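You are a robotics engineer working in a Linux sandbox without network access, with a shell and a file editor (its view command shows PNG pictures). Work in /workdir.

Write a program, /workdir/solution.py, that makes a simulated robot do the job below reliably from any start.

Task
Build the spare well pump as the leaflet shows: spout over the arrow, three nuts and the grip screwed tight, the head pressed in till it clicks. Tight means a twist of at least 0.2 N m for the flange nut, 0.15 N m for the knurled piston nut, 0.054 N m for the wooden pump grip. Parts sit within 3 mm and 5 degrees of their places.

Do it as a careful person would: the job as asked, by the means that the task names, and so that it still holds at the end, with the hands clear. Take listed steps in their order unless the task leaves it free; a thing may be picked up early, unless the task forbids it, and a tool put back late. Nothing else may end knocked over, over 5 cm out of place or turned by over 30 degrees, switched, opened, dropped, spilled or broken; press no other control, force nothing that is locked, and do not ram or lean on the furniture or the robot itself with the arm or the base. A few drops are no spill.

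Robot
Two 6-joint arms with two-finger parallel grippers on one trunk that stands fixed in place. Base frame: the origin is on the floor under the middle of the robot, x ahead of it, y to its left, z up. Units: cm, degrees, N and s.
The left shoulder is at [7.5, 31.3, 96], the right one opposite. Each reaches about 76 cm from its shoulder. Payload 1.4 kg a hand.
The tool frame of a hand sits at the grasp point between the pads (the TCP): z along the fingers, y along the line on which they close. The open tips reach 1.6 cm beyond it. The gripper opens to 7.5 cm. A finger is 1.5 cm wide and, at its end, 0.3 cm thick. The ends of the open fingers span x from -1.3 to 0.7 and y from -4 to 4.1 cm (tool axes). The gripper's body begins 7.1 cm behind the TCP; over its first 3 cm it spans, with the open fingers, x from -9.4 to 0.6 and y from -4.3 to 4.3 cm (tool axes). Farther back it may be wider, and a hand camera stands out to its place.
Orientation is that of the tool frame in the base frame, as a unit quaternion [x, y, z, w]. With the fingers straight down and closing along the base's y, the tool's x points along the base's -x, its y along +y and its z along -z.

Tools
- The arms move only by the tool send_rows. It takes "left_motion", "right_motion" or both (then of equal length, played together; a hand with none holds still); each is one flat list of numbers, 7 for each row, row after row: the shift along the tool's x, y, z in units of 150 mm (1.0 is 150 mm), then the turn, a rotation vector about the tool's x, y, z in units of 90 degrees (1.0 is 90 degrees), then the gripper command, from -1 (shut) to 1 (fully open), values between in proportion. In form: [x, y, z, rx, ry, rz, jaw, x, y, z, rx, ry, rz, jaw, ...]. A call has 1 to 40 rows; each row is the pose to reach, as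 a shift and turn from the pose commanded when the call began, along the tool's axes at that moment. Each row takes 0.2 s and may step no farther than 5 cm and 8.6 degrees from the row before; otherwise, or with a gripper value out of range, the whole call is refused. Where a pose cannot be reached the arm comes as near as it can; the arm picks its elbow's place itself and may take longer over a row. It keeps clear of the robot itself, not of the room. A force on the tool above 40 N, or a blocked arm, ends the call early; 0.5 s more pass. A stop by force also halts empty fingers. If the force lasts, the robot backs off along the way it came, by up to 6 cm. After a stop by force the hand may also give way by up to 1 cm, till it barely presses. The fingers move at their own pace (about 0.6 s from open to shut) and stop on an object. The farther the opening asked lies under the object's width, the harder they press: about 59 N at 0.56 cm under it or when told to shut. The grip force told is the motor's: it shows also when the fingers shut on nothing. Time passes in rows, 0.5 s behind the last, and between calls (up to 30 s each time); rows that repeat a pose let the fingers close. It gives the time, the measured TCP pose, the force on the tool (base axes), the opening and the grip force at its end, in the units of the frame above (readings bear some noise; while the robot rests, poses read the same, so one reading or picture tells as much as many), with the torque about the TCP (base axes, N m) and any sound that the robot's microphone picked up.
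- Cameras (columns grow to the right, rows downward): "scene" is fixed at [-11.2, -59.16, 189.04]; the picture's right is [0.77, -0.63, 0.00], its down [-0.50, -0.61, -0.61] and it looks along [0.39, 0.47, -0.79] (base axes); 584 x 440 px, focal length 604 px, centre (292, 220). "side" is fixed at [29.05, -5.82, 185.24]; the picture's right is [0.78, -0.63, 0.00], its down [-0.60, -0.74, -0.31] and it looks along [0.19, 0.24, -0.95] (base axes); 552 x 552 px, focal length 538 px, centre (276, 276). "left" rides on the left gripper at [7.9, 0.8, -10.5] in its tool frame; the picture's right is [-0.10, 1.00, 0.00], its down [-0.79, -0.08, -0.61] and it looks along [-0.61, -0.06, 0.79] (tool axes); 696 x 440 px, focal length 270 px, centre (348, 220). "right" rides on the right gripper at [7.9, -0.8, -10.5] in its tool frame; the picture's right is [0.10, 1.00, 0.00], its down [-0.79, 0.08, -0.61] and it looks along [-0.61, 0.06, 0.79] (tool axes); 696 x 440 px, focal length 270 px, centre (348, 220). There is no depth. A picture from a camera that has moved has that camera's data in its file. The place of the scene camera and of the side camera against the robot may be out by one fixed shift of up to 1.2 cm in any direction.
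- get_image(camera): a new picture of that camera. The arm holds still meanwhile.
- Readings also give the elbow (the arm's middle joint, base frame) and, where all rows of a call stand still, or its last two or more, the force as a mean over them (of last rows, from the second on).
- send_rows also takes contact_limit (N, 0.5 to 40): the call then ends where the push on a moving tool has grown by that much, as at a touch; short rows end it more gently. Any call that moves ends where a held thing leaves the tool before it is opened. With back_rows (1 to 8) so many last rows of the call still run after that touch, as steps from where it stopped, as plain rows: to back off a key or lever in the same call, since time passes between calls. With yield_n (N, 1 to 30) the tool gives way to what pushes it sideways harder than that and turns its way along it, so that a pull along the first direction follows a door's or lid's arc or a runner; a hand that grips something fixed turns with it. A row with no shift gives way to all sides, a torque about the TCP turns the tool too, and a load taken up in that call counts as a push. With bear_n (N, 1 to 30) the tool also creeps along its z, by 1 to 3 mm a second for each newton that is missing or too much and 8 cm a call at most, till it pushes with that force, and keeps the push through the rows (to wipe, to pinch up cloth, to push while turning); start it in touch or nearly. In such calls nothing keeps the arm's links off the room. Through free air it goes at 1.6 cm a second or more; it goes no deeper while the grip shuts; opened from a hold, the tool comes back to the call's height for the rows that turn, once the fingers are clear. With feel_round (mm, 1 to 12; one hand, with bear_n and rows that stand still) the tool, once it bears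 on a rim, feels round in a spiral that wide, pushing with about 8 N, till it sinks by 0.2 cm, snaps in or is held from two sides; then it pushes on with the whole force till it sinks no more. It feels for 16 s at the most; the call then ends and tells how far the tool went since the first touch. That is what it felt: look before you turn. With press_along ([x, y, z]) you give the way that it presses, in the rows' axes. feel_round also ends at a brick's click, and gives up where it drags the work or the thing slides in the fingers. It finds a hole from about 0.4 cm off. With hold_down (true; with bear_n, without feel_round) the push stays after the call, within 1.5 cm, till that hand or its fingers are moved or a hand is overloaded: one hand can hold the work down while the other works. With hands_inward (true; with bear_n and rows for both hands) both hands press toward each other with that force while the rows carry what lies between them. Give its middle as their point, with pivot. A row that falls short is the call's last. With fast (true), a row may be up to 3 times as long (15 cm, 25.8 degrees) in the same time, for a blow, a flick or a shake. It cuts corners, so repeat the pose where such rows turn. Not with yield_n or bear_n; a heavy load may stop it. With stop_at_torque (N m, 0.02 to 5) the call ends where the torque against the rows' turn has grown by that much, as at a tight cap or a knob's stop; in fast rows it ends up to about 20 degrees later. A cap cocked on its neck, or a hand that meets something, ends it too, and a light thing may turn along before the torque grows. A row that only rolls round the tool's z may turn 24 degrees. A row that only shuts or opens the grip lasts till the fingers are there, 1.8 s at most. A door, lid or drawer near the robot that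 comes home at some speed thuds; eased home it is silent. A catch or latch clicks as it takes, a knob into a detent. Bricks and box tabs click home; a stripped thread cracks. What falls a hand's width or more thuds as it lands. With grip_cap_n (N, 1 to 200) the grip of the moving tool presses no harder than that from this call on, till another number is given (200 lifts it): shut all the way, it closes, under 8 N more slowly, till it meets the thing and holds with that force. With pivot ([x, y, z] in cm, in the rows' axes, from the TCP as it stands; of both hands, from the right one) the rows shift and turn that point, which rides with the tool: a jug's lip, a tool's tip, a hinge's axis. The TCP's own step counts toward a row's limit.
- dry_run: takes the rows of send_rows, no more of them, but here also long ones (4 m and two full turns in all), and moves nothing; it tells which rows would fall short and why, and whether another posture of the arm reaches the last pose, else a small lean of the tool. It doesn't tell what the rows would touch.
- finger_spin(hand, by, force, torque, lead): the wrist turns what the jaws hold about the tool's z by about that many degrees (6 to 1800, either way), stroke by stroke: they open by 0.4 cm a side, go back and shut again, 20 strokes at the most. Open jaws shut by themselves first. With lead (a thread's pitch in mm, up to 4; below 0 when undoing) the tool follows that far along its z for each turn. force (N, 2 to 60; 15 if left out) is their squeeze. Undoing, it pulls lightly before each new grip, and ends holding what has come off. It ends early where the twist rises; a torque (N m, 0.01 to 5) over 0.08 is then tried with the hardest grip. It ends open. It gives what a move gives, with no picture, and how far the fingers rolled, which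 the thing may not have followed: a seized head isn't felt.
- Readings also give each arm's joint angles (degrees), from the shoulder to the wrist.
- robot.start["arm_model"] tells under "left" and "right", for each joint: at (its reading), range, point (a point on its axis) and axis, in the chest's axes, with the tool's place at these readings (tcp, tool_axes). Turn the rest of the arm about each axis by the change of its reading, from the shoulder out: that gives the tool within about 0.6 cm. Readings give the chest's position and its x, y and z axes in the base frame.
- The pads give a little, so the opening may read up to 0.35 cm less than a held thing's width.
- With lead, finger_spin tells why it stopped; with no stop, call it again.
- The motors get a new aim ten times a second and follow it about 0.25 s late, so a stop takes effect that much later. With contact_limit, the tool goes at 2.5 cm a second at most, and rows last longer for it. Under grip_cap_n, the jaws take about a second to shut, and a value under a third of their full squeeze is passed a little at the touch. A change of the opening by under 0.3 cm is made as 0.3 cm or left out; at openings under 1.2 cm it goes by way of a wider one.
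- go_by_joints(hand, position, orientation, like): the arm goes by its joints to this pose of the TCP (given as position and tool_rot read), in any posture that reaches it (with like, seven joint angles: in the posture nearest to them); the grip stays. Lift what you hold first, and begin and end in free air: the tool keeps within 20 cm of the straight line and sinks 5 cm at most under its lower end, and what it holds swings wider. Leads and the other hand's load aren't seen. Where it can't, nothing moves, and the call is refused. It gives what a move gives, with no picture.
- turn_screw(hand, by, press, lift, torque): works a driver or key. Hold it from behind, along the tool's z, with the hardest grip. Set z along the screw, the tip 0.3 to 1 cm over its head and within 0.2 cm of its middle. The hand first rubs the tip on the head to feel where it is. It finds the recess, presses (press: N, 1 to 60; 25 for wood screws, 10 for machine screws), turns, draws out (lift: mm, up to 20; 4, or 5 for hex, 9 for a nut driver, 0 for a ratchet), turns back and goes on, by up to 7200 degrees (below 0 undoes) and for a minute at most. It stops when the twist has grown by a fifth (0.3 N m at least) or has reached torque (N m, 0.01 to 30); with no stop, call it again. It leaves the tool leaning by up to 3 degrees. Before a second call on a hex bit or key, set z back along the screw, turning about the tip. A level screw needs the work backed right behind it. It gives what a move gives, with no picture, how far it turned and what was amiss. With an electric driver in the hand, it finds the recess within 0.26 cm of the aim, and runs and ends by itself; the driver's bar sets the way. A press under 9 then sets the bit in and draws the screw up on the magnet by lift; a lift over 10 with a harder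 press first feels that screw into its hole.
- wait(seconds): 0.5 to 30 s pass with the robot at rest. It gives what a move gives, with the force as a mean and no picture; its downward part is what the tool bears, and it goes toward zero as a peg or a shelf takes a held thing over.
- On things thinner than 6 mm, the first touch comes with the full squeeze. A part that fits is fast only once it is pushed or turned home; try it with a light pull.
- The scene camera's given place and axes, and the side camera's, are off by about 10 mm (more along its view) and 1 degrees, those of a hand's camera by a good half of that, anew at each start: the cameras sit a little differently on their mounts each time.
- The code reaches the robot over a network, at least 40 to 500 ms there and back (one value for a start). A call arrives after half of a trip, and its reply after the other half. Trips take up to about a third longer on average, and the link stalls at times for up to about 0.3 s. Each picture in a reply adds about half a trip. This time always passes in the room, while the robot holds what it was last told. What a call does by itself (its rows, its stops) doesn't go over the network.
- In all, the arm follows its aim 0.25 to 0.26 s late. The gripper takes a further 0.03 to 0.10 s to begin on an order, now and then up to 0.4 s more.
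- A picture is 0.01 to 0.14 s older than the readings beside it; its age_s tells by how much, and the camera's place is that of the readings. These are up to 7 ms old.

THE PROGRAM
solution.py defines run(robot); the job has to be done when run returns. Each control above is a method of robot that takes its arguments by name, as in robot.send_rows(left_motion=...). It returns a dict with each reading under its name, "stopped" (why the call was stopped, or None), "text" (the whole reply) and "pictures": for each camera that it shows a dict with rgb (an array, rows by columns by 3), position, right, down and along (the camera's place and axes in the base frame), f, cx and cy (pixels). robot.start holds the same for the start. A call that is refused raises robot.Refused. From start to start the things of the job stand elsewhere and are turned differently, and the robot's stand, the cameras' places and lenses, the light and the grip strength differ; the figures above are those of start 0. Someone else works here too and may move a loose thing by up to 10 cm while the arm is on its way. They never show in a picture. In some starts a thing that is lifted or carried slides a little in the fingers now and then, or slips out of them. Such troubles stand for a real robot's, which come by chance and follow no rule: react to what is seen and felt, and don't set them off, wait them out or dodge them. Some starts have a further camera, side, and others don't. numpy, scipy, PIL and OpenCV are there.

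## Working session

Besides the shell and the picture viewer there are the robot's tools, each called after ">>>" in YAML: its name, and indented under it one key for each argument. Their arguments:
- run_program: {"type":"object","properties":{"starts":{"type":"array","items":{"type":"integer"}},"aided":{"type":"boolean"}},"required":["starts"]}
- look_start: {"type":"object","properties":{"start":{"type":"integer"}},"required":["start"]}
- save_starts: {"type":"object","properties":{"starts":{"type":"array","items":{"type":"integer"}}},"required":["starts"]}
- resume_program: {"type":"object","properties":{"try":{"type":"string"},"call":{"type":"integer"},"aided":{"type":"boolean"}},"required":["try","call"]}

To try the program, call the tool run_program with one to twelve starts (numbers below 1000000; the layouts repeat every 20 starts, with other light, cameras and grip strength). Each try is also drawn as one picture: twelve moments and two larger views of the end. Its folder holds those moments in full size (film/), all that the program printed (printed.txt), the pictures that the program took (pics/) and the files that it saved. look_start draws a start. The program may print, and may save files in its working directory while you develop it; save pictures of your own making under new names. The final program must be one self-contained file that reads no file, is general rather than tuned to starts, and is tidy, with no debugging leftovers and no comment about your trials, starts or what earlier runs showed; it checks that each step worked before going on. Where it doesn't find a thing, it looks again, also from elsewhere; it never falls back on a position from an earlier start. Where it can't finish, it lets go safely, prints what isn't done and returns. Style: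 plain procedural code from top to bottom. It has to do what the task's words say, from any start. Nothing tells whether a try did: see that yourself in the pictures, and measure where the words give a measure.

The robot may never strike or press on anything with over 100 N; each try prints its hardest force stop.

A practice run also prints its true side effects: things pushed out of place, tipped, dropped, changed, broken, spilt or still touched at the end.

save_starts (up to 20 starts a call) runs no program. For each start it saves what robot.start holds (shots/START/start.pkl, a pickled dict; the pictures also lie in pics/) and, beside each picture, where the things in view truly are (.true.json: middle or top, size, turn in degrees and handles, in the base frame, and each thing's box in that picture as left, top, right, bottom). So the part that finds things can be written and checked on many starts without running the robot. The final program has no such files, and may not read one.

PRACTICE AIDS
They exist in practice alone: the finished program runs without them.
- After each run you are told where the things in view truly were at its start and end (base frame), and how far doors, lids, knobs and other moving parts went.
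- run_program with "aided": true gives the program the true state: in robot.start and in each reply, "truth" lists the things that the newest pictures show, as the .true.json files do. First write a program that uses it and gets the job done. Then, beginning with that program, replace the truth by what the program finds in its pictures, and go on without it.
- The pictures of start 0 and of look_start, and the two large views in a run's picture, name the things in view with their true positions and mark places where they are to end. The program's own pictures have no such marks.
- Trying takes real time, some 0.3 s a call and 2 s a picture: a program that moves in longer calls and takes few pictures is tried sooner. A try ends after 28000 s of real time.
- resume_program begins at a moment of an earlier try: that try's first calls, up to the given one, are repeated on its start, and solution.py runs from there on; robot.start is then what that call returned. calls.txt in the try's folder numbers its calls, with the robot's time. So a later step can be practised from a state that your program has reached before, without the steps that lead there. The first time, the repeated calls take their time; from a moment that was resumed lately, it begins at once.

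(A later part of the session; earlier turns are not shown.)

```bash
cd /workdir && cat src/g_plan.py src/h_move.py
```

```text
# ---------------------------------------------------------------- keeping clear

LEAFLET = shape([loft(level(rectangle(16.5, 45, -23, 23), -1.2), level(rectangle(31, 45, -23, 23), 27), WOOD)], 50.0)
TRUNK = shape([slab(rectangle(-20, 17.8, -45, 45), 50, 88, DARK), tube(10, 88, 140, DARK, x=-8)]
              + [tube(8, 88, 100, DARK, *shoulder(hand)[:2]) for hand in HANDS], 50.0)
# Balls that cover the gripper's body, its wrist and its camera: x, y, z and radius.
BALLS = np.array([(x, y, -8.2, 2.2) for x in (-7.4, -4.3, -1.2) for y in (-2.3, 2.3)]
                 + [(-4.4, 0, -12, 3.2), (-4.4, 0, -16.6, 3.6), (-8.5, 0, -16.6, 4.2), (0.5, 0, -11, 1.0),
                    (3, 0, -11, 0.8), (5.5, 0, -11, 0.8), (8.5, 0.8, -11.2, 1.6)])


def hand_balls(hand, poses, gap):
    """Middles and radii of balls that cover a hand and its forearm, for many poses."""
    points = [apply(shift(y=side * gap / 2), FINGERS[side].at[::3]) for side in (1, -1)]
    points += [[(x, side * (gap / 2 + 2.4), z) for x in (-9.3, -6, -2.5, 0.9) for z in (-6, -9)] for side in (1, -1)]
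    points = np.vstack(points)
    radii = np.r_[0.7 * np.clip(-(points[:, 2] + 1) / 5, 0, 1), BALLS[:, 3], np.full(5, 4.5)]
    points = np.vstack([points, BALLS[:, :3] * (1, SIDE[hand], 1)])
    middles = points @ poses[:, :3, :3].transpose(0, 2, 1) + poses[:, None, :3, 3]
    return np.concatenate([middles, forearm(hand, poses)], 1), radii


def carried(holder):
    """The parts that ride with a hand or with another part."""
    held = [name for name in PARTS if name in world.frames and world.frames[name].parent == holder]
    return held + [rider for name in held for rider in carried(name)]


def obstacles(skip=()):
    bodies = [(SHAPES[name], where(name)) for name in PARTS if name in world.frames and name not in skip]
    return bodies + ([(LEAFLET, where('board'))] if 'board' in world.frames else [])


def clearance(hand, poses, gap, bodies, load=(), other=None):
    """For each pose, how far a hand and its load are from the top, the bodies, the other hand and the end of reach."""
    poses = np.array(poses)
    readings = poses @ (inverse(where(hand)) @ shift(*world.errors[hand][18:]) @ world.read[hand])
    readings[:, :3, 3] -= world.errors[hand][18:]
    result = joints(hand, readings)[1] / 2 - 1
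    reached = result > -1
    if reached.any():
        poses = poses[reached]
        middles, radii = hand_balls(hand, poses, gap)
        if len(load):
            middles = np.concatenate([middles, load @ poses[:, :3, :3].transpose(0, 2, 1) + poses[:, None, :3, 3]], 1)
            radii = np.r_[radii, np.zeros(len(load))]
        points = middles.reshape(-1, 3)
        free = distance(points, bodies + [(TRUNK, np.eye(4))], 8.5) - np.tile(0.7 * (radii == BALLS[-1, 3]), len(poses))
        free = np.minimum(free, points[:, 2] - ground(points) + 0.3)
        if other is not None:
            free = np.minimum(free, distance_to_hand(points, OTHER[hand], other))
        result[reached] = np.minimum(result[reached], (free.reshape(len(poses), -1) - radii).min(1))
    return result


def distance_to_hand(points, hand, T):
    middles, radii = hand_balls(hand, T[None], world.gap[hand])
    result = distance(points, hand_bodies(T, world.gap[hand]), 8.5)
    for middle, radius in zip(middles[0][radii > 0.75], radii[radii > 0.75]):
        result = np.minimum(result, norm(points - middle) - radius)
    return result


def load_points(hand):
    points = [apply(inverse(where(hand)) @ where(name), SHAPES[name].at[::5]) for name in carried(hand)]
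    return np.vstack(points) if points else ()


def natural(hand, T, offset, share):
    """A pose moved from T toward the shoulder, aside and up, and turned by some share toward the arm's own direction."""
    out = unit((T[:3, 3] - shoulder(hand)) * (1, 1, 0))
    point = T[:3, 3] + offset @ np.array([-out, np.cross(Z, out), Z])
    pitch = between(T[:3, 2], -Z)
    easy = aim(point, bearing(out), pitch if carried(hand) else max(pitch, 45))
    T = shift(*point - T[:3, 3]) @ T
    return T @ pose(share * step_of(inverse(T) @ easy))


def find_way(hand, goal, gap):
    """The shortest of many ways by which a hand gets to a goal untouched, with its load over the table, or None."""
    start, bodies, load, other = where(hand), obstacles(carried(hand)), load_points(hand), where(OTHER[hand])
    ends = clearance(hand, [start, goal], gap, bodies, load, other) - 0.25
    chance, ways, top = np.random.default_rng(1), [[start, goal]], max(start[2, 3], goal[2, 3])
    for i in range(600):
        size, vias = 3 + i / 24, []
        for T in (start, goal):
            offset = size * chance.uniform((-0.5, -0.6, 0), (1, 0.6, 1)) * (1, i % 3 == 0, 1)
            vias.append(natural(hand, T, offset + (top - T[2, 3]) * chance.integers(2) * Z, max(chance.uniform(-0.5, 1), 0)))
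        ways.append([start] + (vias, vias[:1], vias[1:], vias)[i % 4] + [goal])
    if len(load):
        rim = min(inside_board(start[:3, 3]), inside_board(goal[:3, 3]), 0) - 0.1
        ways = [way for way in ways if min(inside_board(T[:3, 3]) for T in way) > rim]
    ways.sort(key=lambda way: sum(norm(b[:3, 3] - a[:3, 3]) for a, b in zip(way, way[1:])))
    for berth in (2.0, 0.6):
        for way in ways:
            poses = [start] + [T for a, b in zip(way, way[1:]) for T in glide(a, b, 1.5, 6.0)]
            gone = np.r_[0, np.cumsum(norm(np.diff([T[:3, 3] for T in poses], axis=0)))]
            need = np.minimum(berth, np.minimum(ends[0] + 0.15 * gone, ends[1] + 0.15 * (gone[-1] - gone)))
            if all((clearance(hand, poses[k::4], gap, bodies, load, other) >= need[k::4]).all()
                   for k in (2, 0, 1, 3) if k < len(poses)):
                return way[1:]
    return None


# ---------------------------------------------------------------- moving and looking

TRIM_LIMIT = np.array([1.5, 1.5, 1.5, 4, 4, 4])
# Degrees by which each joint trails its command per N m.
GIVE = np.degrees(1 / np.array([360, 360, 360, 13.5, 13.5, 13.5]))
# A thing counts as lost once it has been missed in this many pictures in a row.
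MISSES = 3


def note(reply):
    world.reply = reply
    world.clicked |= 'snap' in reply['text'] or 'click' in reply['text']
    for hand in HANDS:
        note_pose(hand, read_pose(reply, hand))
        world.gap[hand] = reply[hand + '_finger_gap']


def send(legs, **options):
    """Plays rows of (commanded pose, opening) for one hand or both, and tells whether all of them ran."""
    motion = {}
    for hand, rows in legs.items():
        back = inverse(world.sent[hand])
        motion[hand + '_motion'] = [float(value) for T, gap in rows
                                    for value in (*step_of(back @ T) / (15, 15, 15, 90, 90, 90), 2 * gap / OPEN - 1)]
    reply = world.robot.send_rows(**motion, **options)
    note(reply)
    done = not reply['stopped'] and 'out of reach' not in reply['text']
    for hand, rows in legs.items():
        world.sent[hand], world.jaw[hand] = rows[-1]
        if not done:
            world.sent[hand], world.trim[hand] = world.read[hand], np.eye(4)
    for hand, grasp in list(world.grasp.items()):
        if grasp.part == 'gasket' and 'left the tool' in (reply['stopped'] or '') or world.gap[hand] < grasp.least:
            release(hand)
            world.misses[grasp.part] = MISSES
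            raise Trouble(f'the {grasp.part} has slipped out of the {hand} hand')
    return done


def command(hand, T):
    return reading_for(hand, T) @ world.trim[hand]


def play(hand, poses, gap):
    return all(send({hand: [(T, gap) for T in poses[i:i + 40]]}) for i in range(0, len(poses), 40))


def go(hand, T, gap=None, step=2.0):
    """Moves a hand straight to a pose."""
    return play(hand, glide(world.sent[hand], command(hand, T), step, 8.2), world.jaw[hand] if gap is None else gap)


def miss(hand, T):
    """How far a hand is from a pose, with 8 degrees counted as a centimetre."""
    step = step_of(inverse(where(hand)) @ T)
    return max(norm(step[:3]), norm(step[3:]) / 8)


def settle(hand, T, marks, tolerance, upward=0.4):
    """Moves through free air until the marks, given in the tool's axes, truly are where the pose T puts them."""
    for _ in range(8):
        go(hand, T)
        misses = apply(T, marks) - apply(where(hand), marks)
        if norm(misses * (1, 1, upward)).max() < tolerance:
            break
        step = step_of(inverse(where(hand)) @ T)
        trim = step_of(world.trim[hand]) + step * (0.9 if norm(step[:3]) > 0.3 else 0.4)
        world.trim[hand] = pose(trim.clip(-TRIM_LIMIT, TRIM_LIMIT))


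def push(hand, stations, force):
    """Commands a hand so far beyond each (pose, point) that its soft joints put just this force on the point."""
    poses = [world.sent[hand]]
    for T, point in stations:
        reading = reading_for(hand, T)
        q = joints(hand, reading)[0]
        ideal, axes, _ = chain(hand, q)
        torques = np.degrees(axes.T @ np.r_[force, np.cross(point, force)]) / 100
        beyond = chain(hand, q + torques * (GIVE + world.errors[hand][12:18]))[0] @ inverse(ideal) @ reading
        poses += glide(poses[-1], beyond, 1.0, 3.0)
    return play(hand, poses[1:] + 3 * poses[-1:], world.jaw[hand])


def set_jaws(hand, gap, rows=1, **options):
    send({hand: [(world.sent[hand], min(gap, OPEN))] * rows}, **options)


def travel(hand, goal, gap=None, first=True):
    """Takes a hand through free air to a pose; if need be, the other hand gets out of the way."""
    for attempt in range(3):
        way = find_way(hand, goal, world.gap[hand] if gap is None else max(gap, world.gap[hand]))
        if not carried(hand):
            world.trim[hand] = np.eye(4)
        if way is not None and all(go(hand, T, gap, 4.0) for T in way):
            return
        if attempt == 0 and first and not carried(OTHER[hand]):
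            park(OTHER[hand], False)
        elif way is None:
            break
    raise Trouble(f'the {hand} hand finds no free way')


def park(hand, first=True):
    T = aim((27, 38 * SIDE[hand], 101), -10 * SIDE[hand], 20)
    if miss(hand, T) > 3:
        travel(hand, T, None, first)


def make_room(hand, goal):
    """Parks the other hand if it is idle and near to where this one is going."""
    other = OTHER[hand]
    middles, radii = hand_balls(hand, np.array([goal, goal @ shift(z=-4)]), OPEN)
    free = distance_to_hand(middles.reshape(-1, 3), other, where(other)).reshape(2, -1) - radii
    if free.min() < 3.9 and not carried(other):
        park(other)


def picture(hand):
    squeezed = [world.gap[holder] + 0.1 for holder, grasp in world.grasp.items() if grasp.part == 'gasket']
    SHAPES['gasket'] = gasket_shape(min(squeezed + [GASKET_WIDTH]) / GASKET_WIDTH)
    view = new_view(hand, world.robot.get_image(camera=hand)['pictures'][hand])
    paint(view)
    return view


def count_misses(report):
    for name, verdict in report.items():
        if name in PARTS and verdict.size > 40:
            world.misses[name] = world.misses[name] + 1 if poor(verdict) else 0


def look(hand):
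    view = picture(hand)
    view.report = digest(view)
    count_misses(view.report)
    return view


def look_both(hand):
    return look(OTHER[hand]), look(hand)


def watch(hand, point, partner):
    """Sets a hand's camera on a point, looking across the line of sight of the partner hand at the given pose."""
    poses = [aim(point, heading, pitch) @ shift(-1.5, 0, -far)
             for heading in range(-120, 121, 10) for pitch in (35, 50, 65, 80) for far in (7, 11, 15, 20)]
    free = clearance(hand, poses, OPEN, obstacles(), other=partner)
    bodies = hand_bodies(partner, world.gap[OTHER[hand]]) + obstacles(carried(OTHER[hand]))
    sight = unit((point - apply(partner, LENS[OTHER[hand]][:3, 3])) * (1, 1, 0))
    best = (-9, None)
    for T, room in zip(poses, free):
        if room > 2:
            eye = apply(T, LENS[hand][:3, 3])
            way = unit(point - eye)
            marks = point - 1.2 * way + np.outer((-0.5, 0, 0.5), np.cross(way, Z)) + 0.3 * Z
            score = (1 - abs(way @ sight) - 0.5 * abs(way[2] + 0.4) - hidden(eye, marks, bodies).mean()
                     - 0.03 * norm(point - eye) + 0.1 * min(room, 5) - 0.002 * miss(hand, T))
            best = max(best, (score, T), key=lambda entry: entry[0])
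    if best[1] is None:
        raise Trouble(f'the {hand} hand finds no place to watch from')
    if miss(hand, best[1]) > 2:
        travel(hand, best[1], OPEN)
```

```bash
cd /workdir && cat src/i_handle.py
```

```text
# ---------------------------------------------------------------- taking and setting down

# For each grasp: the part, the point on it between the pads, its width there, how far out on the pads, the squeeze.
GRASPS = {key: SimpleNamespace(part=part, point=np.array(point, float), width=width, pads=np.array([0.15, 0, out]),
                               squeeze=squeeze, opening=min(width + 1.8, OPEN), least=width - (0.6 if squeeze else 2))
          for key, part, point, width, out, squeeze in (
              ('stud1', 'foot', (0, -STUD_Y, 5.2), 0.76, 0.6, 200), ('stud2', 'foot', (0, STUD_Y, 5.2), 0.76, 0.6, 200),
              ('gasket', 'gasket', (0, 0, 0.15), GASKET_WIDTH, 1.2, None), ('poppet', 'poppet', (0, 0, 2.8), 1.26, 1.15, 30),
              ('barrel', 'barrel', (0, 0, 10.6), 5.56, 0.0, 200), ('nut1', 'nut1', (0, 0, 1.1), 2.62, 1.0, 30),
              ('nut2', 'nut2', (0, 0, 1.1), 2.62, 1.0, 30), ('piston', 'piston', (0, 0, 15.0), 0.78, 0.3, 200),
              ('neck', 'piston', (0, 0, 13.3), 0.78, 0.9, 200), ('shank', 'piston', (0, 0, 10.0), 0.78, 0.95, 7),
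              ('disc', 'piston', (0, 0, 0.15), 4.06, 1.1, 200), ('seal', 'seal', (0, 0, 1.25), 4.24, 1.15, 15),
              ('knurl', 'knurl', (0, 0, 2.05), 2.44, 0.9, 40), ('head', 'head', (0, 0, 1.3), 5.76, 0.9, 200),
              ('grip', 'grip', (0, 0, 2.77), 2.16, 0.2, 200))}


def hold_on(key, heading, pitch):
    """The tool's pose in a part's own frame when it has that grasp."""
    return aim(GRASPS[key].point, heading, pitch) @ shift(*-GRASPS[key].pads)


def heading_of(T):
    return wrap(bearing(T[:3, 1]) - 90)


def upright(hold, point, heading):
    """The tool's pose when a part, held as given, stands upright on a point."""
    return shift(*point) @ turn(Z, heading - heading_of(hold)) @ hold


def holds_for(key, T, pitches):
    """Ways to hold a part that is at the pose T: from all round if it stands, else with level jaws along it."""
    if T[2, 2] > 0.5:
        headings = (90, -90) if key in ('gasket', 'grip') else range(0, 360, 10)
        return [hold_on(key, heading, pitch) for pitch in pitches for heading in headings]
    return [inverse(T) @ aim(apply(T, GRASPS[key].point), bearing(T[:3, 2]) + back, pitch) @ shift(*-GRASPS[key].pads)
            for pitch in (0, 10, -10, 20, -20, 30, 40, 50) for back in (0, 180)]


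def room_to_take(hand, key, poses):
    """How free a hand is at each of these poses, on its way in and on its way up."""
    name, poses = GRASPS[key].part, np.array(poses)
    bodies = obstacles([name] + carried(name))
    return np.min([clearance(hand, P, GRASPS[key].opening, bodies) + extra
                   for P, extra in ((poses, 0.3), (poses @ shift(z=-4), -0.3), (shift(z=3) @ poses, 0))], 0)


def choose_hold(key, T, pitches, rate=None):
    """The hand and the hold that suit best at the pose T, and by rate(hand, holds) for what comes after, or None."""
    holds, best = np.array(holds_for(key, T, pitches)), (0, None)
    for hand in HANDS:
        free = room_to_take(hand, key, T @ holds)
        good = np.nonzero(free > 0.45)[0]
        if len(good):
            later = rate(hand, holds[good]) if rate else np.ones(len(good))
            scores = (np.minimum(free[good], 1.5) + joints(hand, T @ holds[good])[1].clip(max=30) / 40
                      + 2 * np.minimum(later, 1.5) - 0.3 * good / len(holds) - 9 * (later < 0.3))
            best = max(best, (scores.max(), (hand, holds[good[scores.argmax()]])), key=lambda entry: entry[0])
    return best[1]


def expect(name, *views):
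    if not any(name in view.report and view.report[name].size > 20 and not poor(view.report[name]) for view in views):
        world.misses[name] = MISSES
        raise Trouble(f'the {name} is not where it should be')


def reach(hand, key, hold):
    """Brings the open fingers round a part, looking on the way."""
    grasp = GRASPS[key]
    make_room(hand, where(grasp.part) @ hold)
    travel(hand, where(grasp.part) @ hold @ shift(z=-4), grasp.opening)
    if world.frames[grasp.part].parent is None:
        loosen(grasp.part, (0.15, 0.15, 0, 0, 0, 1), shift(*apply(where(grasp.part), grasp.point)))
    expect(grasp.part, look(hand))
    go(hand, where(grasp.part) @ hold @ shift(z=-1.5))
    view = look(hand)
    settle(hand, where(grasp.part) @ hold, [grasp.pads], 0.13, 1.0)
    return view


def shut_on(hand, grasp, squeeze):
    set_jaws(hand, 0.0, 3, grip_cap_n=squeeze)
    if abs(world.gap[hand] + 0.15 - grasp.width) > 0.45:
        raise Trouble(f'the {grasp.part} is not between the fingers')


def take_hold(hand, key):
    """Shuts the jaws on a part, which then rides with the hand, centred between the pads."""
    grasp = GRASPS[key]
    if key == 'gasket':
        set_jaws(hand, grasp.width - 0.8, 3)
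    else:
        shut_on(hand, grasp, grasp.squeeze)
    loosen(grasp.part, (0.06, 0.4, 0.06, 3, 1, 3), where(hand) @ shift(*grasp.pads))
    attach(grasp.part, hand)
    world.grasp[hand] = grasp
    for _ in range(2):
        across = where(hand)[:3, 1]
        points = apply(where(grasp.part), grasp.point + np.outer((-0.6, 0.6), Z))
        learn([across @ point_rows(grasp.part, point, hand) for point in points],
              (where(hand)[:3, 3] - points) @ across, (0.05, 0.05))


def release(hand, parent=None):
    """Notes that a hand holds nothing any more."""
    grasp = world.grasp.pop(hand)
    if world.frames[grasp.part].parent == hand:
        attach(grasp.part, parent)
    loosen(grasp.part, (0.1, 0.1, 0.1, 1, 1, 1))
    return grasp


def let_go(hand, parent=None):
    set_jaws(hand, release(hand, parent).opening, 2, grip_cap_n=200)
    withdraw(hand)


def withdraw(hand):
    world.trim[hand] = np.eye(4)
    go(hand, where(hand) @ shift(z=-4))


def slacken(hand, amount=1.0):
    """Allows that the held part has slid or swung between the pads."""
    grasp = world.grasp[hand]
    loosen(grasp.part, np.array((0.15, 0.02, 0.15, 0.4, 2.5, 0.4)) * amount, where(hand) @ shift(*grasp.pads))


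def pick(hand, key, hold):
    reach(hand, key, hold)
    take_hold(hand, key)
    go(hand, shift(z=3.5) @ where(hand))
    slacken(hand)
    expect(GRASPS[key].part, look(hand))


def take_from(hand, key, heading, pitch):
    """Takes hold of an upright part with the fingers toward heading; the other hand lets go of it."""
    name = GRASPS[key].part
    giver = world.frames[name].parent
    reach(hand, key, hold_on(key, heading - bearing(where(name)[:3, 0]), pitch))
    take_hold(hand, key)
    if giver in HANDS:
        let_go(giver)
        slacken(hand)
        look_both(hand)


def supposing(poses, test):
    """The outcome of a test if some parts were at other poses."""
    frames = world.frames
    world.frames = {**frames, **{name: SimpleNamespace(parent=None, T=T) for name, T in poses.items()}}
    outcome = test()
    world.frames = frames
    return outcome


def lanes():
    """Points along which the hands have to pass before the piston goes in."""
    ends = [(shoulder(hand), world.site) for hand in HANDS]
    for name in ('gasket', 'barrel'):
        if not on_seat(name):
            ends += [(shoulder('left'), where(name)[:3, 3]), (world.site, where(name)[:3, 3])]
    return np.vstack([np.linspace(a, b, 30) for a, b in ends])


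def spare_spots(name):
    """Free spots on the board, the handiest first."""
    spots = apply(where('board'), grid(np.arange(-12.5, 13, 2.5), np.arange(-38, 39, 2.5), 0))
    free = distance(spots + Z, obstacles([name] + carried(name)) + world.reserved, 12)
    far = np.min([norm((spots - shoulder(hand))[:, :2]) for hand in HANDS], 0)
    scores = free.clip(max=8) - 0.15 * np.abs(far - 42) - 0.08 * norm(spots - where(name)[:3, 3])
    if name == 'piston':
        scores += 0.7 * norm((spots[:, None] - lanes())[..., :2]).min(1).clip(max=17)
    order = np.argsort(-scores)
    return spots[order[(free > MARKS[name][2] + 2)[order]]]


def set_down(hand, test=lambda: True):
    """Sets the held part down on a free spot, if possible so that a test passes with it there."""
    name = world.grasp[hand].part
    ways = [np.eye(4)] + [shift(z=1.2) @ turn(Y, angle) for angle in (90, -90) if name == 'knurl']
    hold = upright(inverse(world.frames[name].T), (0, 0, 0), 0)
    choices = []
    for spot in spare_spots(name):
        for way in ways:
            poses = np.array([shift(*spot) @ turn(Z, angle) @ way for angle in range(0, 360, 15)])
            free = room_to_take(hand, name, poses @ hold)
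            if free.max() > 0.4:
                choices.append(poses[(np.minimum(free, 0.8) + joints(hand, poses @ hold)[1] / 100).argmax()])
                break
        if len(choices) == 60:
            break
    if not choices:
        raise Trouble(f'there is no place to set the {name} down')
    T = next((T for T in choices if supposing({name: T}, test)), choices[0])
    make_room(hand, T @ hold)
    travel(hand, shift(z=2) @ T @ hold)
    slacken(hand)
    look(hand)
    hold = upright(inverse(world.frames[name].T), (0, 0, 0), 0)
    settle(hand, shift(z=0.5) @ T @ hold, [world.grasp[hand].pads], 0.2, 1.0)
    go(hand, shift(z=-0.15) @ T @ hold, step=0.3)
    yaw = bearing((inverse(T) @ where(name))[:3, 0])
    let_go(hand)
    lay(name, T @ turn(Z, yaw))
    expect(name, look(hand))


def make_way(plan, keep=()):
    """Moves aside the loose parts that are in the way of a plan, and gives that plan, or None."""
    if plan():
        return plan()
    away = {name: shift(z=-99) for name in SMALL_PARTS if world.frames[name].parent is None and name not in keep}
    if supposing(away, plan):
        for name in sorted(away, key=lambda name: name == 'piston'):
            others = {other: away[other] for other in away if other != name}
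            if supposing(others, plan):
                away = others
        for name in list(away):
            del away[name]
            move_aside(name, partial(supposing, away, plan), keep)
    return plan()


def move_aside(name, test, keep=()):
    if name == 'piston' and where(name)[2, 2] < 0.5:
        return stand_piston(test, keep)
    taker = make_way(lambda: choose_hold(name, where(name), SEATS[name].pitches + (25, 15)), (name, *keep))
    if not taker:
        raise Trouble(f'the {name} is out of reach')
    pick(taker[0], name, taker[1])
    set_down(taker[0], test)


def stand_piston(test, keep):
    """Raises the lying piston by its rod, which turns between the lightly shut pads, and stands it on the board."""
    T = where('piston')
    rim, point = apply(T, unit(T[2, :3] * (-1, -1, 0)) * 2.03), apply(T, GRASPS['shank'].point)
    arc = [turn(unit(np.cross(T[:3, 2], Z)), share * between(T[:3, 2], Z), rim) for share in np.linspace(0, 1, 16)]
    shifts = [shift(*apply(A, point) - point) for A in arc]
    shifts.append(shift(z=4) @ shifts[-1])

    def rate(hand, holds):
        return np.min([clearance(hand, S @ T @ holds, 1.0, obstacles(['piston']) + [(DISC, A @ T)])
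                       for S, A in zip(shifts[1::3], arc[1::3] + arc[-1:])], 0)

    taker = make_way(lambda: choose_hold('shank', T, (), rate), ('piston', *keep))
    if not taker:
        raise Trouble('the piston is out of reach')
    hand, hold = taker
    reach(hand, 'shank', hold)
    for _ in range(5):
        take_hold(hand, 'shank')
        if world.reply[hand + '_grip_force'] < 13:
            break
        set_jaws(hand, release(hand).opening, 2)
    else:
        raise Trouble('the fingers press too hard on the rod')
    start = where(hand)
    send({hand: [(command(hand, S @ start), 0.0) for S in shifts + shifts[-1:] * 3]})
    trailing = turn(unit(np.cross(Z, T[:3, 2])), 2 * world.reply[hand + '_grip_force'])
    hanging = shift(*apply(where(hand), GRASPS['shank'].pads)) @ trailing @ shift(*-GRASPS['shank'].point)
    set_frame('piston', hand, inverse(where(hand)) @ hanging, (0.05, 0.05, 0.3, 0.5, 0.5, 0.1))
    slacken(hand, 2)
    expect('piston', look(hand))
    set_down(hand, test)


# ---------------------------------------------------------------- fitting parts together

# For each part: what it goes on and where it enters that, how far down it sinks by itself and how far in the end,
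# how closely it has to be lined up, and the pitches and the headings, for the left hand, that suit for it.
SEATS = {name: SimpleNamespace(base=base, point=point, rest=rest, home=home, tolerance=tolerance, pitches=pitches,
                               headings=headings)
         for name, base, point, rest, home, tolerance, pitches, headings in (
             ('gasket', 'foot', (0, 0, STUD_TOP), 2.9, 2.9, 0.07, (35, 25, 45), (-90,)),
             ('poppet', 'foot', (0, 0, FLANGE_TOP), 1.54, 1.54, 0.08, (40, 30, 50), (-50, -70, -30)),
             ('barrel', 'foot', (0, 0, STUD_TOP), 2.6, 2.6, 0.07, (45, 55, 35, 65), (-50,)),
             ('nut1', 'foot', (0, -STUD_Y, STUD_TOP), 0.97, 1.8, 0.06, (50, 45, 40), (-55, -35, -15, 5)),
             ('nut2', 'foot', (0, STUD_Y, STUD_TOP), 0.97, 1.8, 0.06, (50, 45, 40), (-55, -35, -15, 5)),
             ('piston', 'barrel', (0, 0, BARREL_HEIGHT), 10.2, 10.2, 0.08, (70, 60, 80), (-45, -30, -60)),
             ('seal', 'piston', (0, 0, ROD_TOP), 15.05, 15.05, 0.07, (45, 35, 55), (-45, -30, -60)),
             ('knurl', 'piston', (0, 0, ROD_TOP), 14.1, 14.81, 0.06, (50, 40, 55), (-45, -30, -60)),
             ('head', 'piston', (0, 0, ROD_TOP), 6.4, 6.85, 0.06, (45, 35, 55), (-40, -30, -55)),
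             ('grip', 'piston', (0, 0, ROD_TOP), 1.03, 1.42, 0.06, (45, 40, 50, 35), (-45, -55, -35)))}


def entry(name):
    return apply(where(SEATS[name].base), SEATS[name].point)


def depth_of(name):
    return (entry(name) - where(name)[:3, 3]) @ where(SEATS[name].base)[:3, 2]


def on_seat(name, margin=0.0):
    """Tells whether a part has entered its seat, or is within a margin of that."""
    return (name in SEATS and SEATS[name].base in world.frames and name in world.frames
            and norm((where(name)[:3, 3] - entry(name))[:2]) < 0.6 + margin
            and 0.2 - margin < depth_of(name) < SEATS[name].home + 0.6)


def seat(name, depth, doubt):
    """Enters a part as sitting at some depth on its seat."""
    base = SEATS[name].base
    yaw = bearing((inverse(where(base)) @ where(name))[:3, 0])
    set_frame(name, base, shift(*SEATS[name].point) @ shift(z=-depth) @ turn(Z, yaw), doubt)


def over_seat(name, hold, heading, height):
    """The tool's pose when a part, held as given, is at some height over its entry, the fingers toward heading."""
    T = upright(hold, entry(name) + height * Z, heading)
    if name in ('gasket', 'barrel'):
        period = 360 if name == 'barrel' else 180
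        skew = bearing(where('foot')[:3, 0]) - bearing((T @ inverse(hold))[:3, 0])
        T = turn(Z, (skew + period / 2) % period - period / 2, entry(name)) @ T
    return T


def held_at(name, heading, height):
    return over_seat(name, inverse(world.frames[name].T), heading, height)


def holes(name):
    """The points of a held part that have to meet their counterparts, in the tool's axes."""
    ys = (STUD_Y, -STUD_Y) if name in ('gasket', 'barrel') else (0,)
    return apply(world.frames[name].T, [(0, y, 0) for y in ys])


def room_at_seat(name, hand, holds, heading):
    """For each hold on a part, how free the hand is over the seat and where it lets go."""
    bodies = obstacles([name] + carried(name) + ['piston'] * (SEATS[name].base == 'piston'))
    lowest = {'seal': 6.5, 'knurl': 6.0}.get(name, SEATS[name].rest)
    return np.min([clearance(hand, [over_seat(name, hold, heading, height) for hold in holds], GRASPS[name].opening, bodies)
                   + extra for height, extra in ((2, 0), (-lowest, 0.8))], 0)


def plan_fetch(name):
    """The hand, the hold and the heading at the seat for a part, or None."""
    def rates(hand, holds):
        return np.array([room_at_seat(name, hand, holds, heading * SIDE[hand]).clip(max=1.5) - 0.05 * i
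                         for i, heading in enumerate(SEATS[name].headings)])

    taker = choose_hold(name, where(name), SEATS[name].pitches, lambda hand, holds: rates(hand, holds).max(0))
    return taker and (*taker, SEATS[name].headings[rates(taker[0], taker[1:]).argmax()] * SIDE[taker[0]])


def fetch(name):
    """Takes a part and brings it over its seat, with the other hand's camera on it; gives hand and heading."""
    for _ in range(3):
        plan = not (name == 'piston' and where(name)[2, 2] < 0.5) and make_way(partial(plan_fetch, name), (name,))
        if plan:
            break
        move_aside(name, partial(plan_fetch, name))
    else:
        raise Trouble(f'no hand can bring the {name} to its place')
    hand, hold, heading = plan
    pick(hand, name, hold)
    if room_at_seat(name, hand, [inverse(world.frames[name].T)], heading)[0] < 0:
        raise Trouble(f'the {name} has swung too far in the fingers')
    make_room(hand, held_at(name, heading, 2))
    travel(hand, held_at(name, heading, 2))
    watch(OTHER[hand], entry(name), where(hand))
    slacken(hand)
    expect(name, *look_both(hand))
    return hand, heading


def enter(hand, name, heading, depths=(0.7,)):
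    """Lines a held part up over its seat with both cameras and lets it in by the first few millimetres."""
    tolerance = SEATS[name].tolerance
    for _ in range(5):
        for _ in range(5):
            settle(hand, held_at(name, heading, 0.35), holes(name), 0.8 * tolerance)
            look_both(hand)
            misses = apply(held_at(name, heading, 0.35), holes(name)) - apply(where(hand), holes(name))
            if norm(misses * (1, 1, 0.3)).max() < tolerance:
                break
        for depth in depths:
            go(hand, held_at(name, heading, -depth), step=0.15)
            slacken(hand)
            look_both(hand)
            if (apply(where(hand), holes(name))[:, 2] > entry(name)[2] - depth + 0.4).any():
                break
        else:
            return
        go(hand, held_at(name, heading, 0.8), step=0.3)
        slacken(hand)
        look_both(hand)
    raise Trouble(f'the {name} does not go in')


def bring_in(name):
    """Ends with a part in a hand and entered into its seat; gives hand and heading."""
    def rate(hand, holds):
        return np.array([1.5 - abs(heading_of(where(name) @ hold) + 50 * SIDE[hand]) / 60 for hold in holds])

    if on_seat(name):
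        taker = choose_hold(name, where(name), SEATS[name].pitches, rate)
        if not taker:
            raise Trouble(f'the {name} is out of reach')
        hand, hold = taker
        reach(hand, name, hold)
        take_hold(hand, name)
        watch(OTHER[hand], entry(name), where(hand))
        return hand, heading_of(where(hand))
    hand, heading = fetch(name)
    enter(hand, name, heading, (0.7, 2.1) if carried(name) else (0.7,))
    return hand, heading
```

```bash
cd /workdir && cat src/j_screw.py src/k_foot.py
```

```text
# ---------------------------------------------------------------- screwing

def find_on_seat(name, views):
    """Finds how far down its stud or rod a part sits, and lets it ride with that from now on."""
    depths = np.arange(SEATS[name].home - 1.6, SEATS[name].home + 0.3, 0.05)
    scores = match(SHAPES[name], where(SEATS[name].base) @ shift(*SEATS[name].point), -np.outer(depths, Z),
                   [(view, uncovered(view, view.hands)) for view in views], 0.05)
    seat(name, depths[scores.argmax()], (0.03, 0.03, 0.1, 1, 1, 0.1))
    for view in views:
        view.report = digest(view)
    expect(name, *views)


def plan_strokes(hand, key, pitches):
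    """The hold and the widest free range of headings for turning a part clockwise about its axis, or None."""
    name, other = GRASPS[key].part, where(OTHER[hand]) if carried(OTHER[hand]) else None
    headings, bodies, best = np.arange(130, -131, -5), obstacles([name, 'seal'] if name == 'knurl' else [name]), (0, None)
    for pitch in pitches:
        job = SimpleNamespace(key=key, hold=hold_on(key, 0, pitch), gap=GRASPS[key].width + 1.4)
        poses = np.array([stroke_pose(job, heading) for heading in headings])
        sunk = shift(z=0 if name == 'piston' else depth_of(name) - SEATS[name].home) @ poses
        free = np.minimum(*(clearance(hand, P, job.gap, bodies, other=other) for P in (poses, sunk)))
        free[1:][np.abs(np.diff(joints(hand, poses)[0][:, :3], axis=0)).max(1) > 7] = 0
        for count in range(5, 18):
            room = np.lib.stride_tricks.sliding_window_view(free, count).min(1)
            score = count + 10 * min(room.max(), 0.7) + min(room.max(), 2)
            if room.max() > 0.2 and score > best[0]:
                windows = np.nonzero(room > room.max() - 0.08)[0]
                job.first = headings[windows[len(windows) // 2]]
                job.last = job.first - 5 * (count - 1)
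                best = (score, job)
    return best[1]


def find_strokes(hand, key, pitches):
    job = make_way(partial(plan_strokes, hand, key, pitches))
    if not job:
        raise Trouble(f'the {hand} hand has no room to turn the {GRASPS[key].part}')
    return job


def stroke_pose(job, heading):
    grasp = GRASPS[job.key]
    return shift(*apply(where(grasp.part), grasp.point) - grasp.point + 0.3 * Z) @ turn(Z, heading) @ job.hold


def sweep(hand, job, start, end, gap, count=5):
    """Rows that work the jaws and then take a hand round the job's axis, easing in and out."""
    shares = (1 - np.cos(np.linspace(0, np.pi, count + 1))) / 2
    return [(command(hand, stroke_pose(job, start + share * (end - start))), gap) for share in shares]


def begin_strokes(hand, job):
    middle = (job.first + job.last) / 2
    travel(hand, stroke_pose(job, middle) @ shift(z=-3), job.gap)
    expect(GRASPS[job.key].part, look(hand))
    settle(hand, stroke_pose(job, middle), [GRASPS[job.key].pads], 0.15, 1.0)
    world.trim[hand] = pose(step_of(world.trim[hand]) * (0.5, 0.5, 0.5, 0, 0, 0))
    send({hand: sweep(hand, job, middle, job.first, job.gap)}, fast=True)


def three_strokes(jobs):
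    """Turns parts on by three quick strokes, with one hand or with both; after a stop the hands begin anew."""
    legs = {}
    for hand, job in jobs.items():
        shut = 0.1 if job.key == 'neck' else GRASPS[job.key].width - 0.35
        legs[hand] = 3 * (sweep(hand, job, job.first, job.last, shut) + sweep(hand, job, job.last, job.first, job.gap))
    if not send(legs, fast=True):
        for hand, job in jobs.items():
            set_jaws(hand, job.gap, 2)
            go(hand, shift(z=0.3) @ where(hand) @ shift(z=-3))
            look(hand)
        for hand, job in jobs.items():
            begin_strokes(hand, job)


def run_down(jobs):
    """Turns nuts down their threads until they sink no farther."""
    depths = {hand: [] for hand in jobs}
    for hand, job in jobs.items():
        begin_strokes(hand, job)
    while jobs:
        three_strokes(jobs)
        things_may_slide(1)
        for hand, job in list(jobs.items()):
            loosen(job.key, (0, 0, 0.1, 0, 0, 0))
            if OTHER[hand] in world.grasp:
                slacken(OTHER[hand], 0.5)
            look(hand)
            depths[hand].append(depth_of(job.key))
            stalled = len(depths[hand]) > 3 and depths[hand][-1] < max(depths[hand][:-3]) + 0.05
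            if stalled and depths[hand][-1] < SEATS[job.key].home - 0.25:
                raise Trouble(f'the {job.key} does not run down its thread')
            if stalled or depths[hand][-1] > SEATS[job.key].home - 0.02:
                jobs = {other: jobs[other] for other in jobs if other != hand}


def twist_on(hand):
    return world.reply[hand + '_wrist_torque'][2]


def tighten(hand, job, twist):
    """Slow strokes with the hardest grip, whose pads slip before a thread suffers, until three have met this twist."""
    end, felt = max(job.last, job.first - 55), []
    while sum(value > twist for value in felt) < 3:
        if len(felt) == 20:
            raise Trouble(f'the {job.key} does not get tight')
        go(hand, stroke_pose(job, job.first), job.gap)
        shut_on(hand, GRASPS[job.key], 200)
        rows = sweep(hand, job, job.first, end, 0.0, 10)
        send({hand: rows + rows[-1:] * 3})
        loaded = twist_on(hand)
        set_jaws(hand, job.gap, 4)
        felt.append(loaded - twist_on(hand))
        go(hand, stroke_pose(job, end))
        send({hand: sweep(hand, job, end, job.first, job.gap)}, fast=True)
        things_may_slide(1.5)
        loosen(job.key, (0, 0, 0.03, 0, 0, 0))
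        if OTHER[hand] in world.grasp:
            slacken(OTHER[hand], 0.5)
        look(hand)
    if depth_of(job.key) < SEATS[job.key].home - 0.25:
        raise Trouble(f'the {job.key} is stuck above its seat')
    withdraw(hand)


# ---------------------------------------------------------------- bringing the foot within reach of both hands

# Drawn by a stud, the foot turns about a point this far along the line of its studs; the pull that it takes.
TRAIL, PULL = 18.0, 11.0


def strain(points):
    """How far a place for the foot is outside of where both hands work at ease."""
    far = np.max([norm((points - shoulder(hand))[..., :2]) for hand in HANDS], 0)
    return np.max([far - 56.5, points[..., 0] - 52.5, 50.5 - points[..., 0], 0 * far], 0)


def foot_goal():
    """The nearest handy pose at which the foot is free on the board, its arrow toward the robot."""
    outline = SHAPES['foot'].at[::10] * (-1, -1, 0)
    bodies = obstacles(['foot', *SMALL_PARTS, *carried('foot')]) + world.fixtures
    spots = grid(np.arange(46, 70), np.arange(-12, 25), BOARD_TOP)
    for spot in spots[np.argsort(4 * strain(spots) + norm(spots - where('foot')[:3, 3]))]:
        if inside_board(outline + spot).min() > 0 and distance(outline + spot + 2 * Z, bodies, 6).min() > 4.5:
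            return shift(*spot) @ turn(Z, 180)
    raise Trouble('there is no room for the foot')


def dragged(T, key, way):
    """The poses through which the foot goes when a stud is drawn along a straight way."""
    poses, count = [T], int(norm(way)) + 1
    for _ in range(count):
        stud = apply(poses[-1], GRASPS[key].point)
        line = unit((stud - poses[-1][:3, 3]) * (1, 1, 0))
        angle = np.degrees(np.cross(line, way / count)[2] / TRAIL)
        poses.append(shift(*way / count) @ turn(Z, angle, stud) @ poses[-1])
    return poses


def next_drag(T, goal):
    """Which stud to draw next and along what way, or None if the foot is near enough to its goal."""
    skew = wrap(bearing(goal[:3, 0]) - bearing(T[:3, 0]))
    near = norm((goal - T)[:2, 3])
    if abs(skew) < 10 and (near < 1.5 or near < 4 and strain(T[:3, 3]) < 2):
        return None
    ahead = goal @ turn(Z, np.clip(skew, -50, 50) - skew)
    ways = {key: (apply(ahead, GRASPS[key].point) - apply(T, GRASPS[key].point)) * (1, 1, 0) for key in ('stud1', 'stud2')}
    for key, way in ways.items():
        across = np.cross(Z, unit((apply(T, GRASPS[key].point) - T[:3, 3]) * (1, 1, 0)))
        way += across * np.clip(skew / 15, -5, 5) * (abs(skew) > 30)
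    key = max(ways, key=lambda key: norm(ways[key]))
    return key, ways[key] * min(1, 12 / norm(ways[key]))


def foot_track(goal):
    poses = [where('foot')]
    for _ in range(20):
        drag = next_drag(poses[-1], goal)
        if drag:
            poses += dragged(poses[-1], *drag)[2::2]
    return [(SHAPES['foot'], T) for T in poses + [goal]]


def off_track(name, track):
    """Tells whether a part is out of the way of the foot, and, if it is the standing piston, of the hands."""
    points = apply(where(name), SHAPES[name].at[::5])
    points[:, 2] = BOARD_TOP + 0.7
    if name == 'piston' and where(name)[2, 2] > 0.5:
        return distance(points, track, 9).min() > 5 and norm((lanes() - points[0])[:, :2]).min() > 8
    return distance(points, track, 9).min() > 2


def find_foot(hand, guess, stud):
    """Finds how the foot has turned about the stud by which it was drawn."""
    view, moves = picture(hand), grid(*[np.arange(-1.5, 1.6, 0.3)] * 2, 0)
    turned = [turn(Z, angle, stud) @ guess for angle in range(-24, 25, 3)]
    masked = [(view, uncovered(view, view.hands))]
    scores = np.array([match(SHAPES['foot'], T, moves, masked, 0.15) for T in turned])
    i, j = np.unravel_index(scores.argmax(), scores.shape)
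    lay('foot', shift(*moves[j]) @ turned[i])
    view.report = digest(view)
    expect('foot', view)


def plan_drag(goal):
    """The stud, the way, the hand and the hold for the next drag, or None."""
    key, way = next_drag(where('foot'), goal)
    other = 'stud1' if key == 'stud2' else 'stud2'
    for key, way in ((key, way), (key, way / 2), (other, 6 * unit((goal - where('foot'))[:3, 3]))):
        poses, point = dragged(where('foot'), key, way), GRASPS[key].point

        def rate(hand, holds):
            return np.min([clearance(hand, shift(*apply(T, point) - apply(poses[0], point)) @ poses[0] @ holds,
                                     GRASPS[key].opening, obstacles(['foot']) + [(FAR_STUD[key], T)]) - 0.5
                           for T in (poses[0], poses[len(poses) // 2], poses[-1])], 0)

        taker = choose_hold(key, poses[0], (40, 30, 50, 60), rate)
        if taker:
            return key, way, *taker
    return None


def drag(key, way, hand, hold):
    reach(hand, key, hold)
    shut_on(hand, GRASPS[key], 200)
    start, stud = where(hand), apply(where('foot'), GRASPS[key].point)
    steps = np.linspace(0, 1, int(norm(way) / 0.7) + 2)
    for share, pull in ((steps[:1], PULL), (steps[1:], PULL), (steps[-1:], 0)):
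        if not push(hand, [(shift(*way * s) @ start, stud + way * s) for s in share], pull * unit(way)):
            break
    moved = (where(hand) - start)[:3, 3] * (1, 1, 0)
    set_jaws(hand, GRASPS[key].opening, 2)
    go(hand, shift(z=3) @ where(hand) @ shift(z=-5))
    find_foot(hand, dragged(where('foot'), key, moved)[-1], stud + moved)


def place_foot():
    goal = foot_goal()
    world.site = goal[:3, 3]
    for _ in range(30):
        if not next_drag(where('foot'), goal):
            world.site, world.reserved = where('foot')[:3, 3], world.fixtures
            return
        track = foot_track(goal)
        world.reserved = world.fixtures + track[::3] + track[-1:]
        blocking = [name for name in SMALL_PARTS if not on_seat(name) and not off_track(name, track)]
        if blocking:
            name = min(blocking, key=lambda name: where(name)[0, 3] - 50 * (name == 'piston'))
            move_aside(name, partial(off_track, name, track))
        else:
            plan = make_way(partial(plan_drag, goal))
            if not plan:
                raise Trouble('the foot is out of reach')
            drag(*plan)
    raise Trouble('the foot does not get to its place')
```

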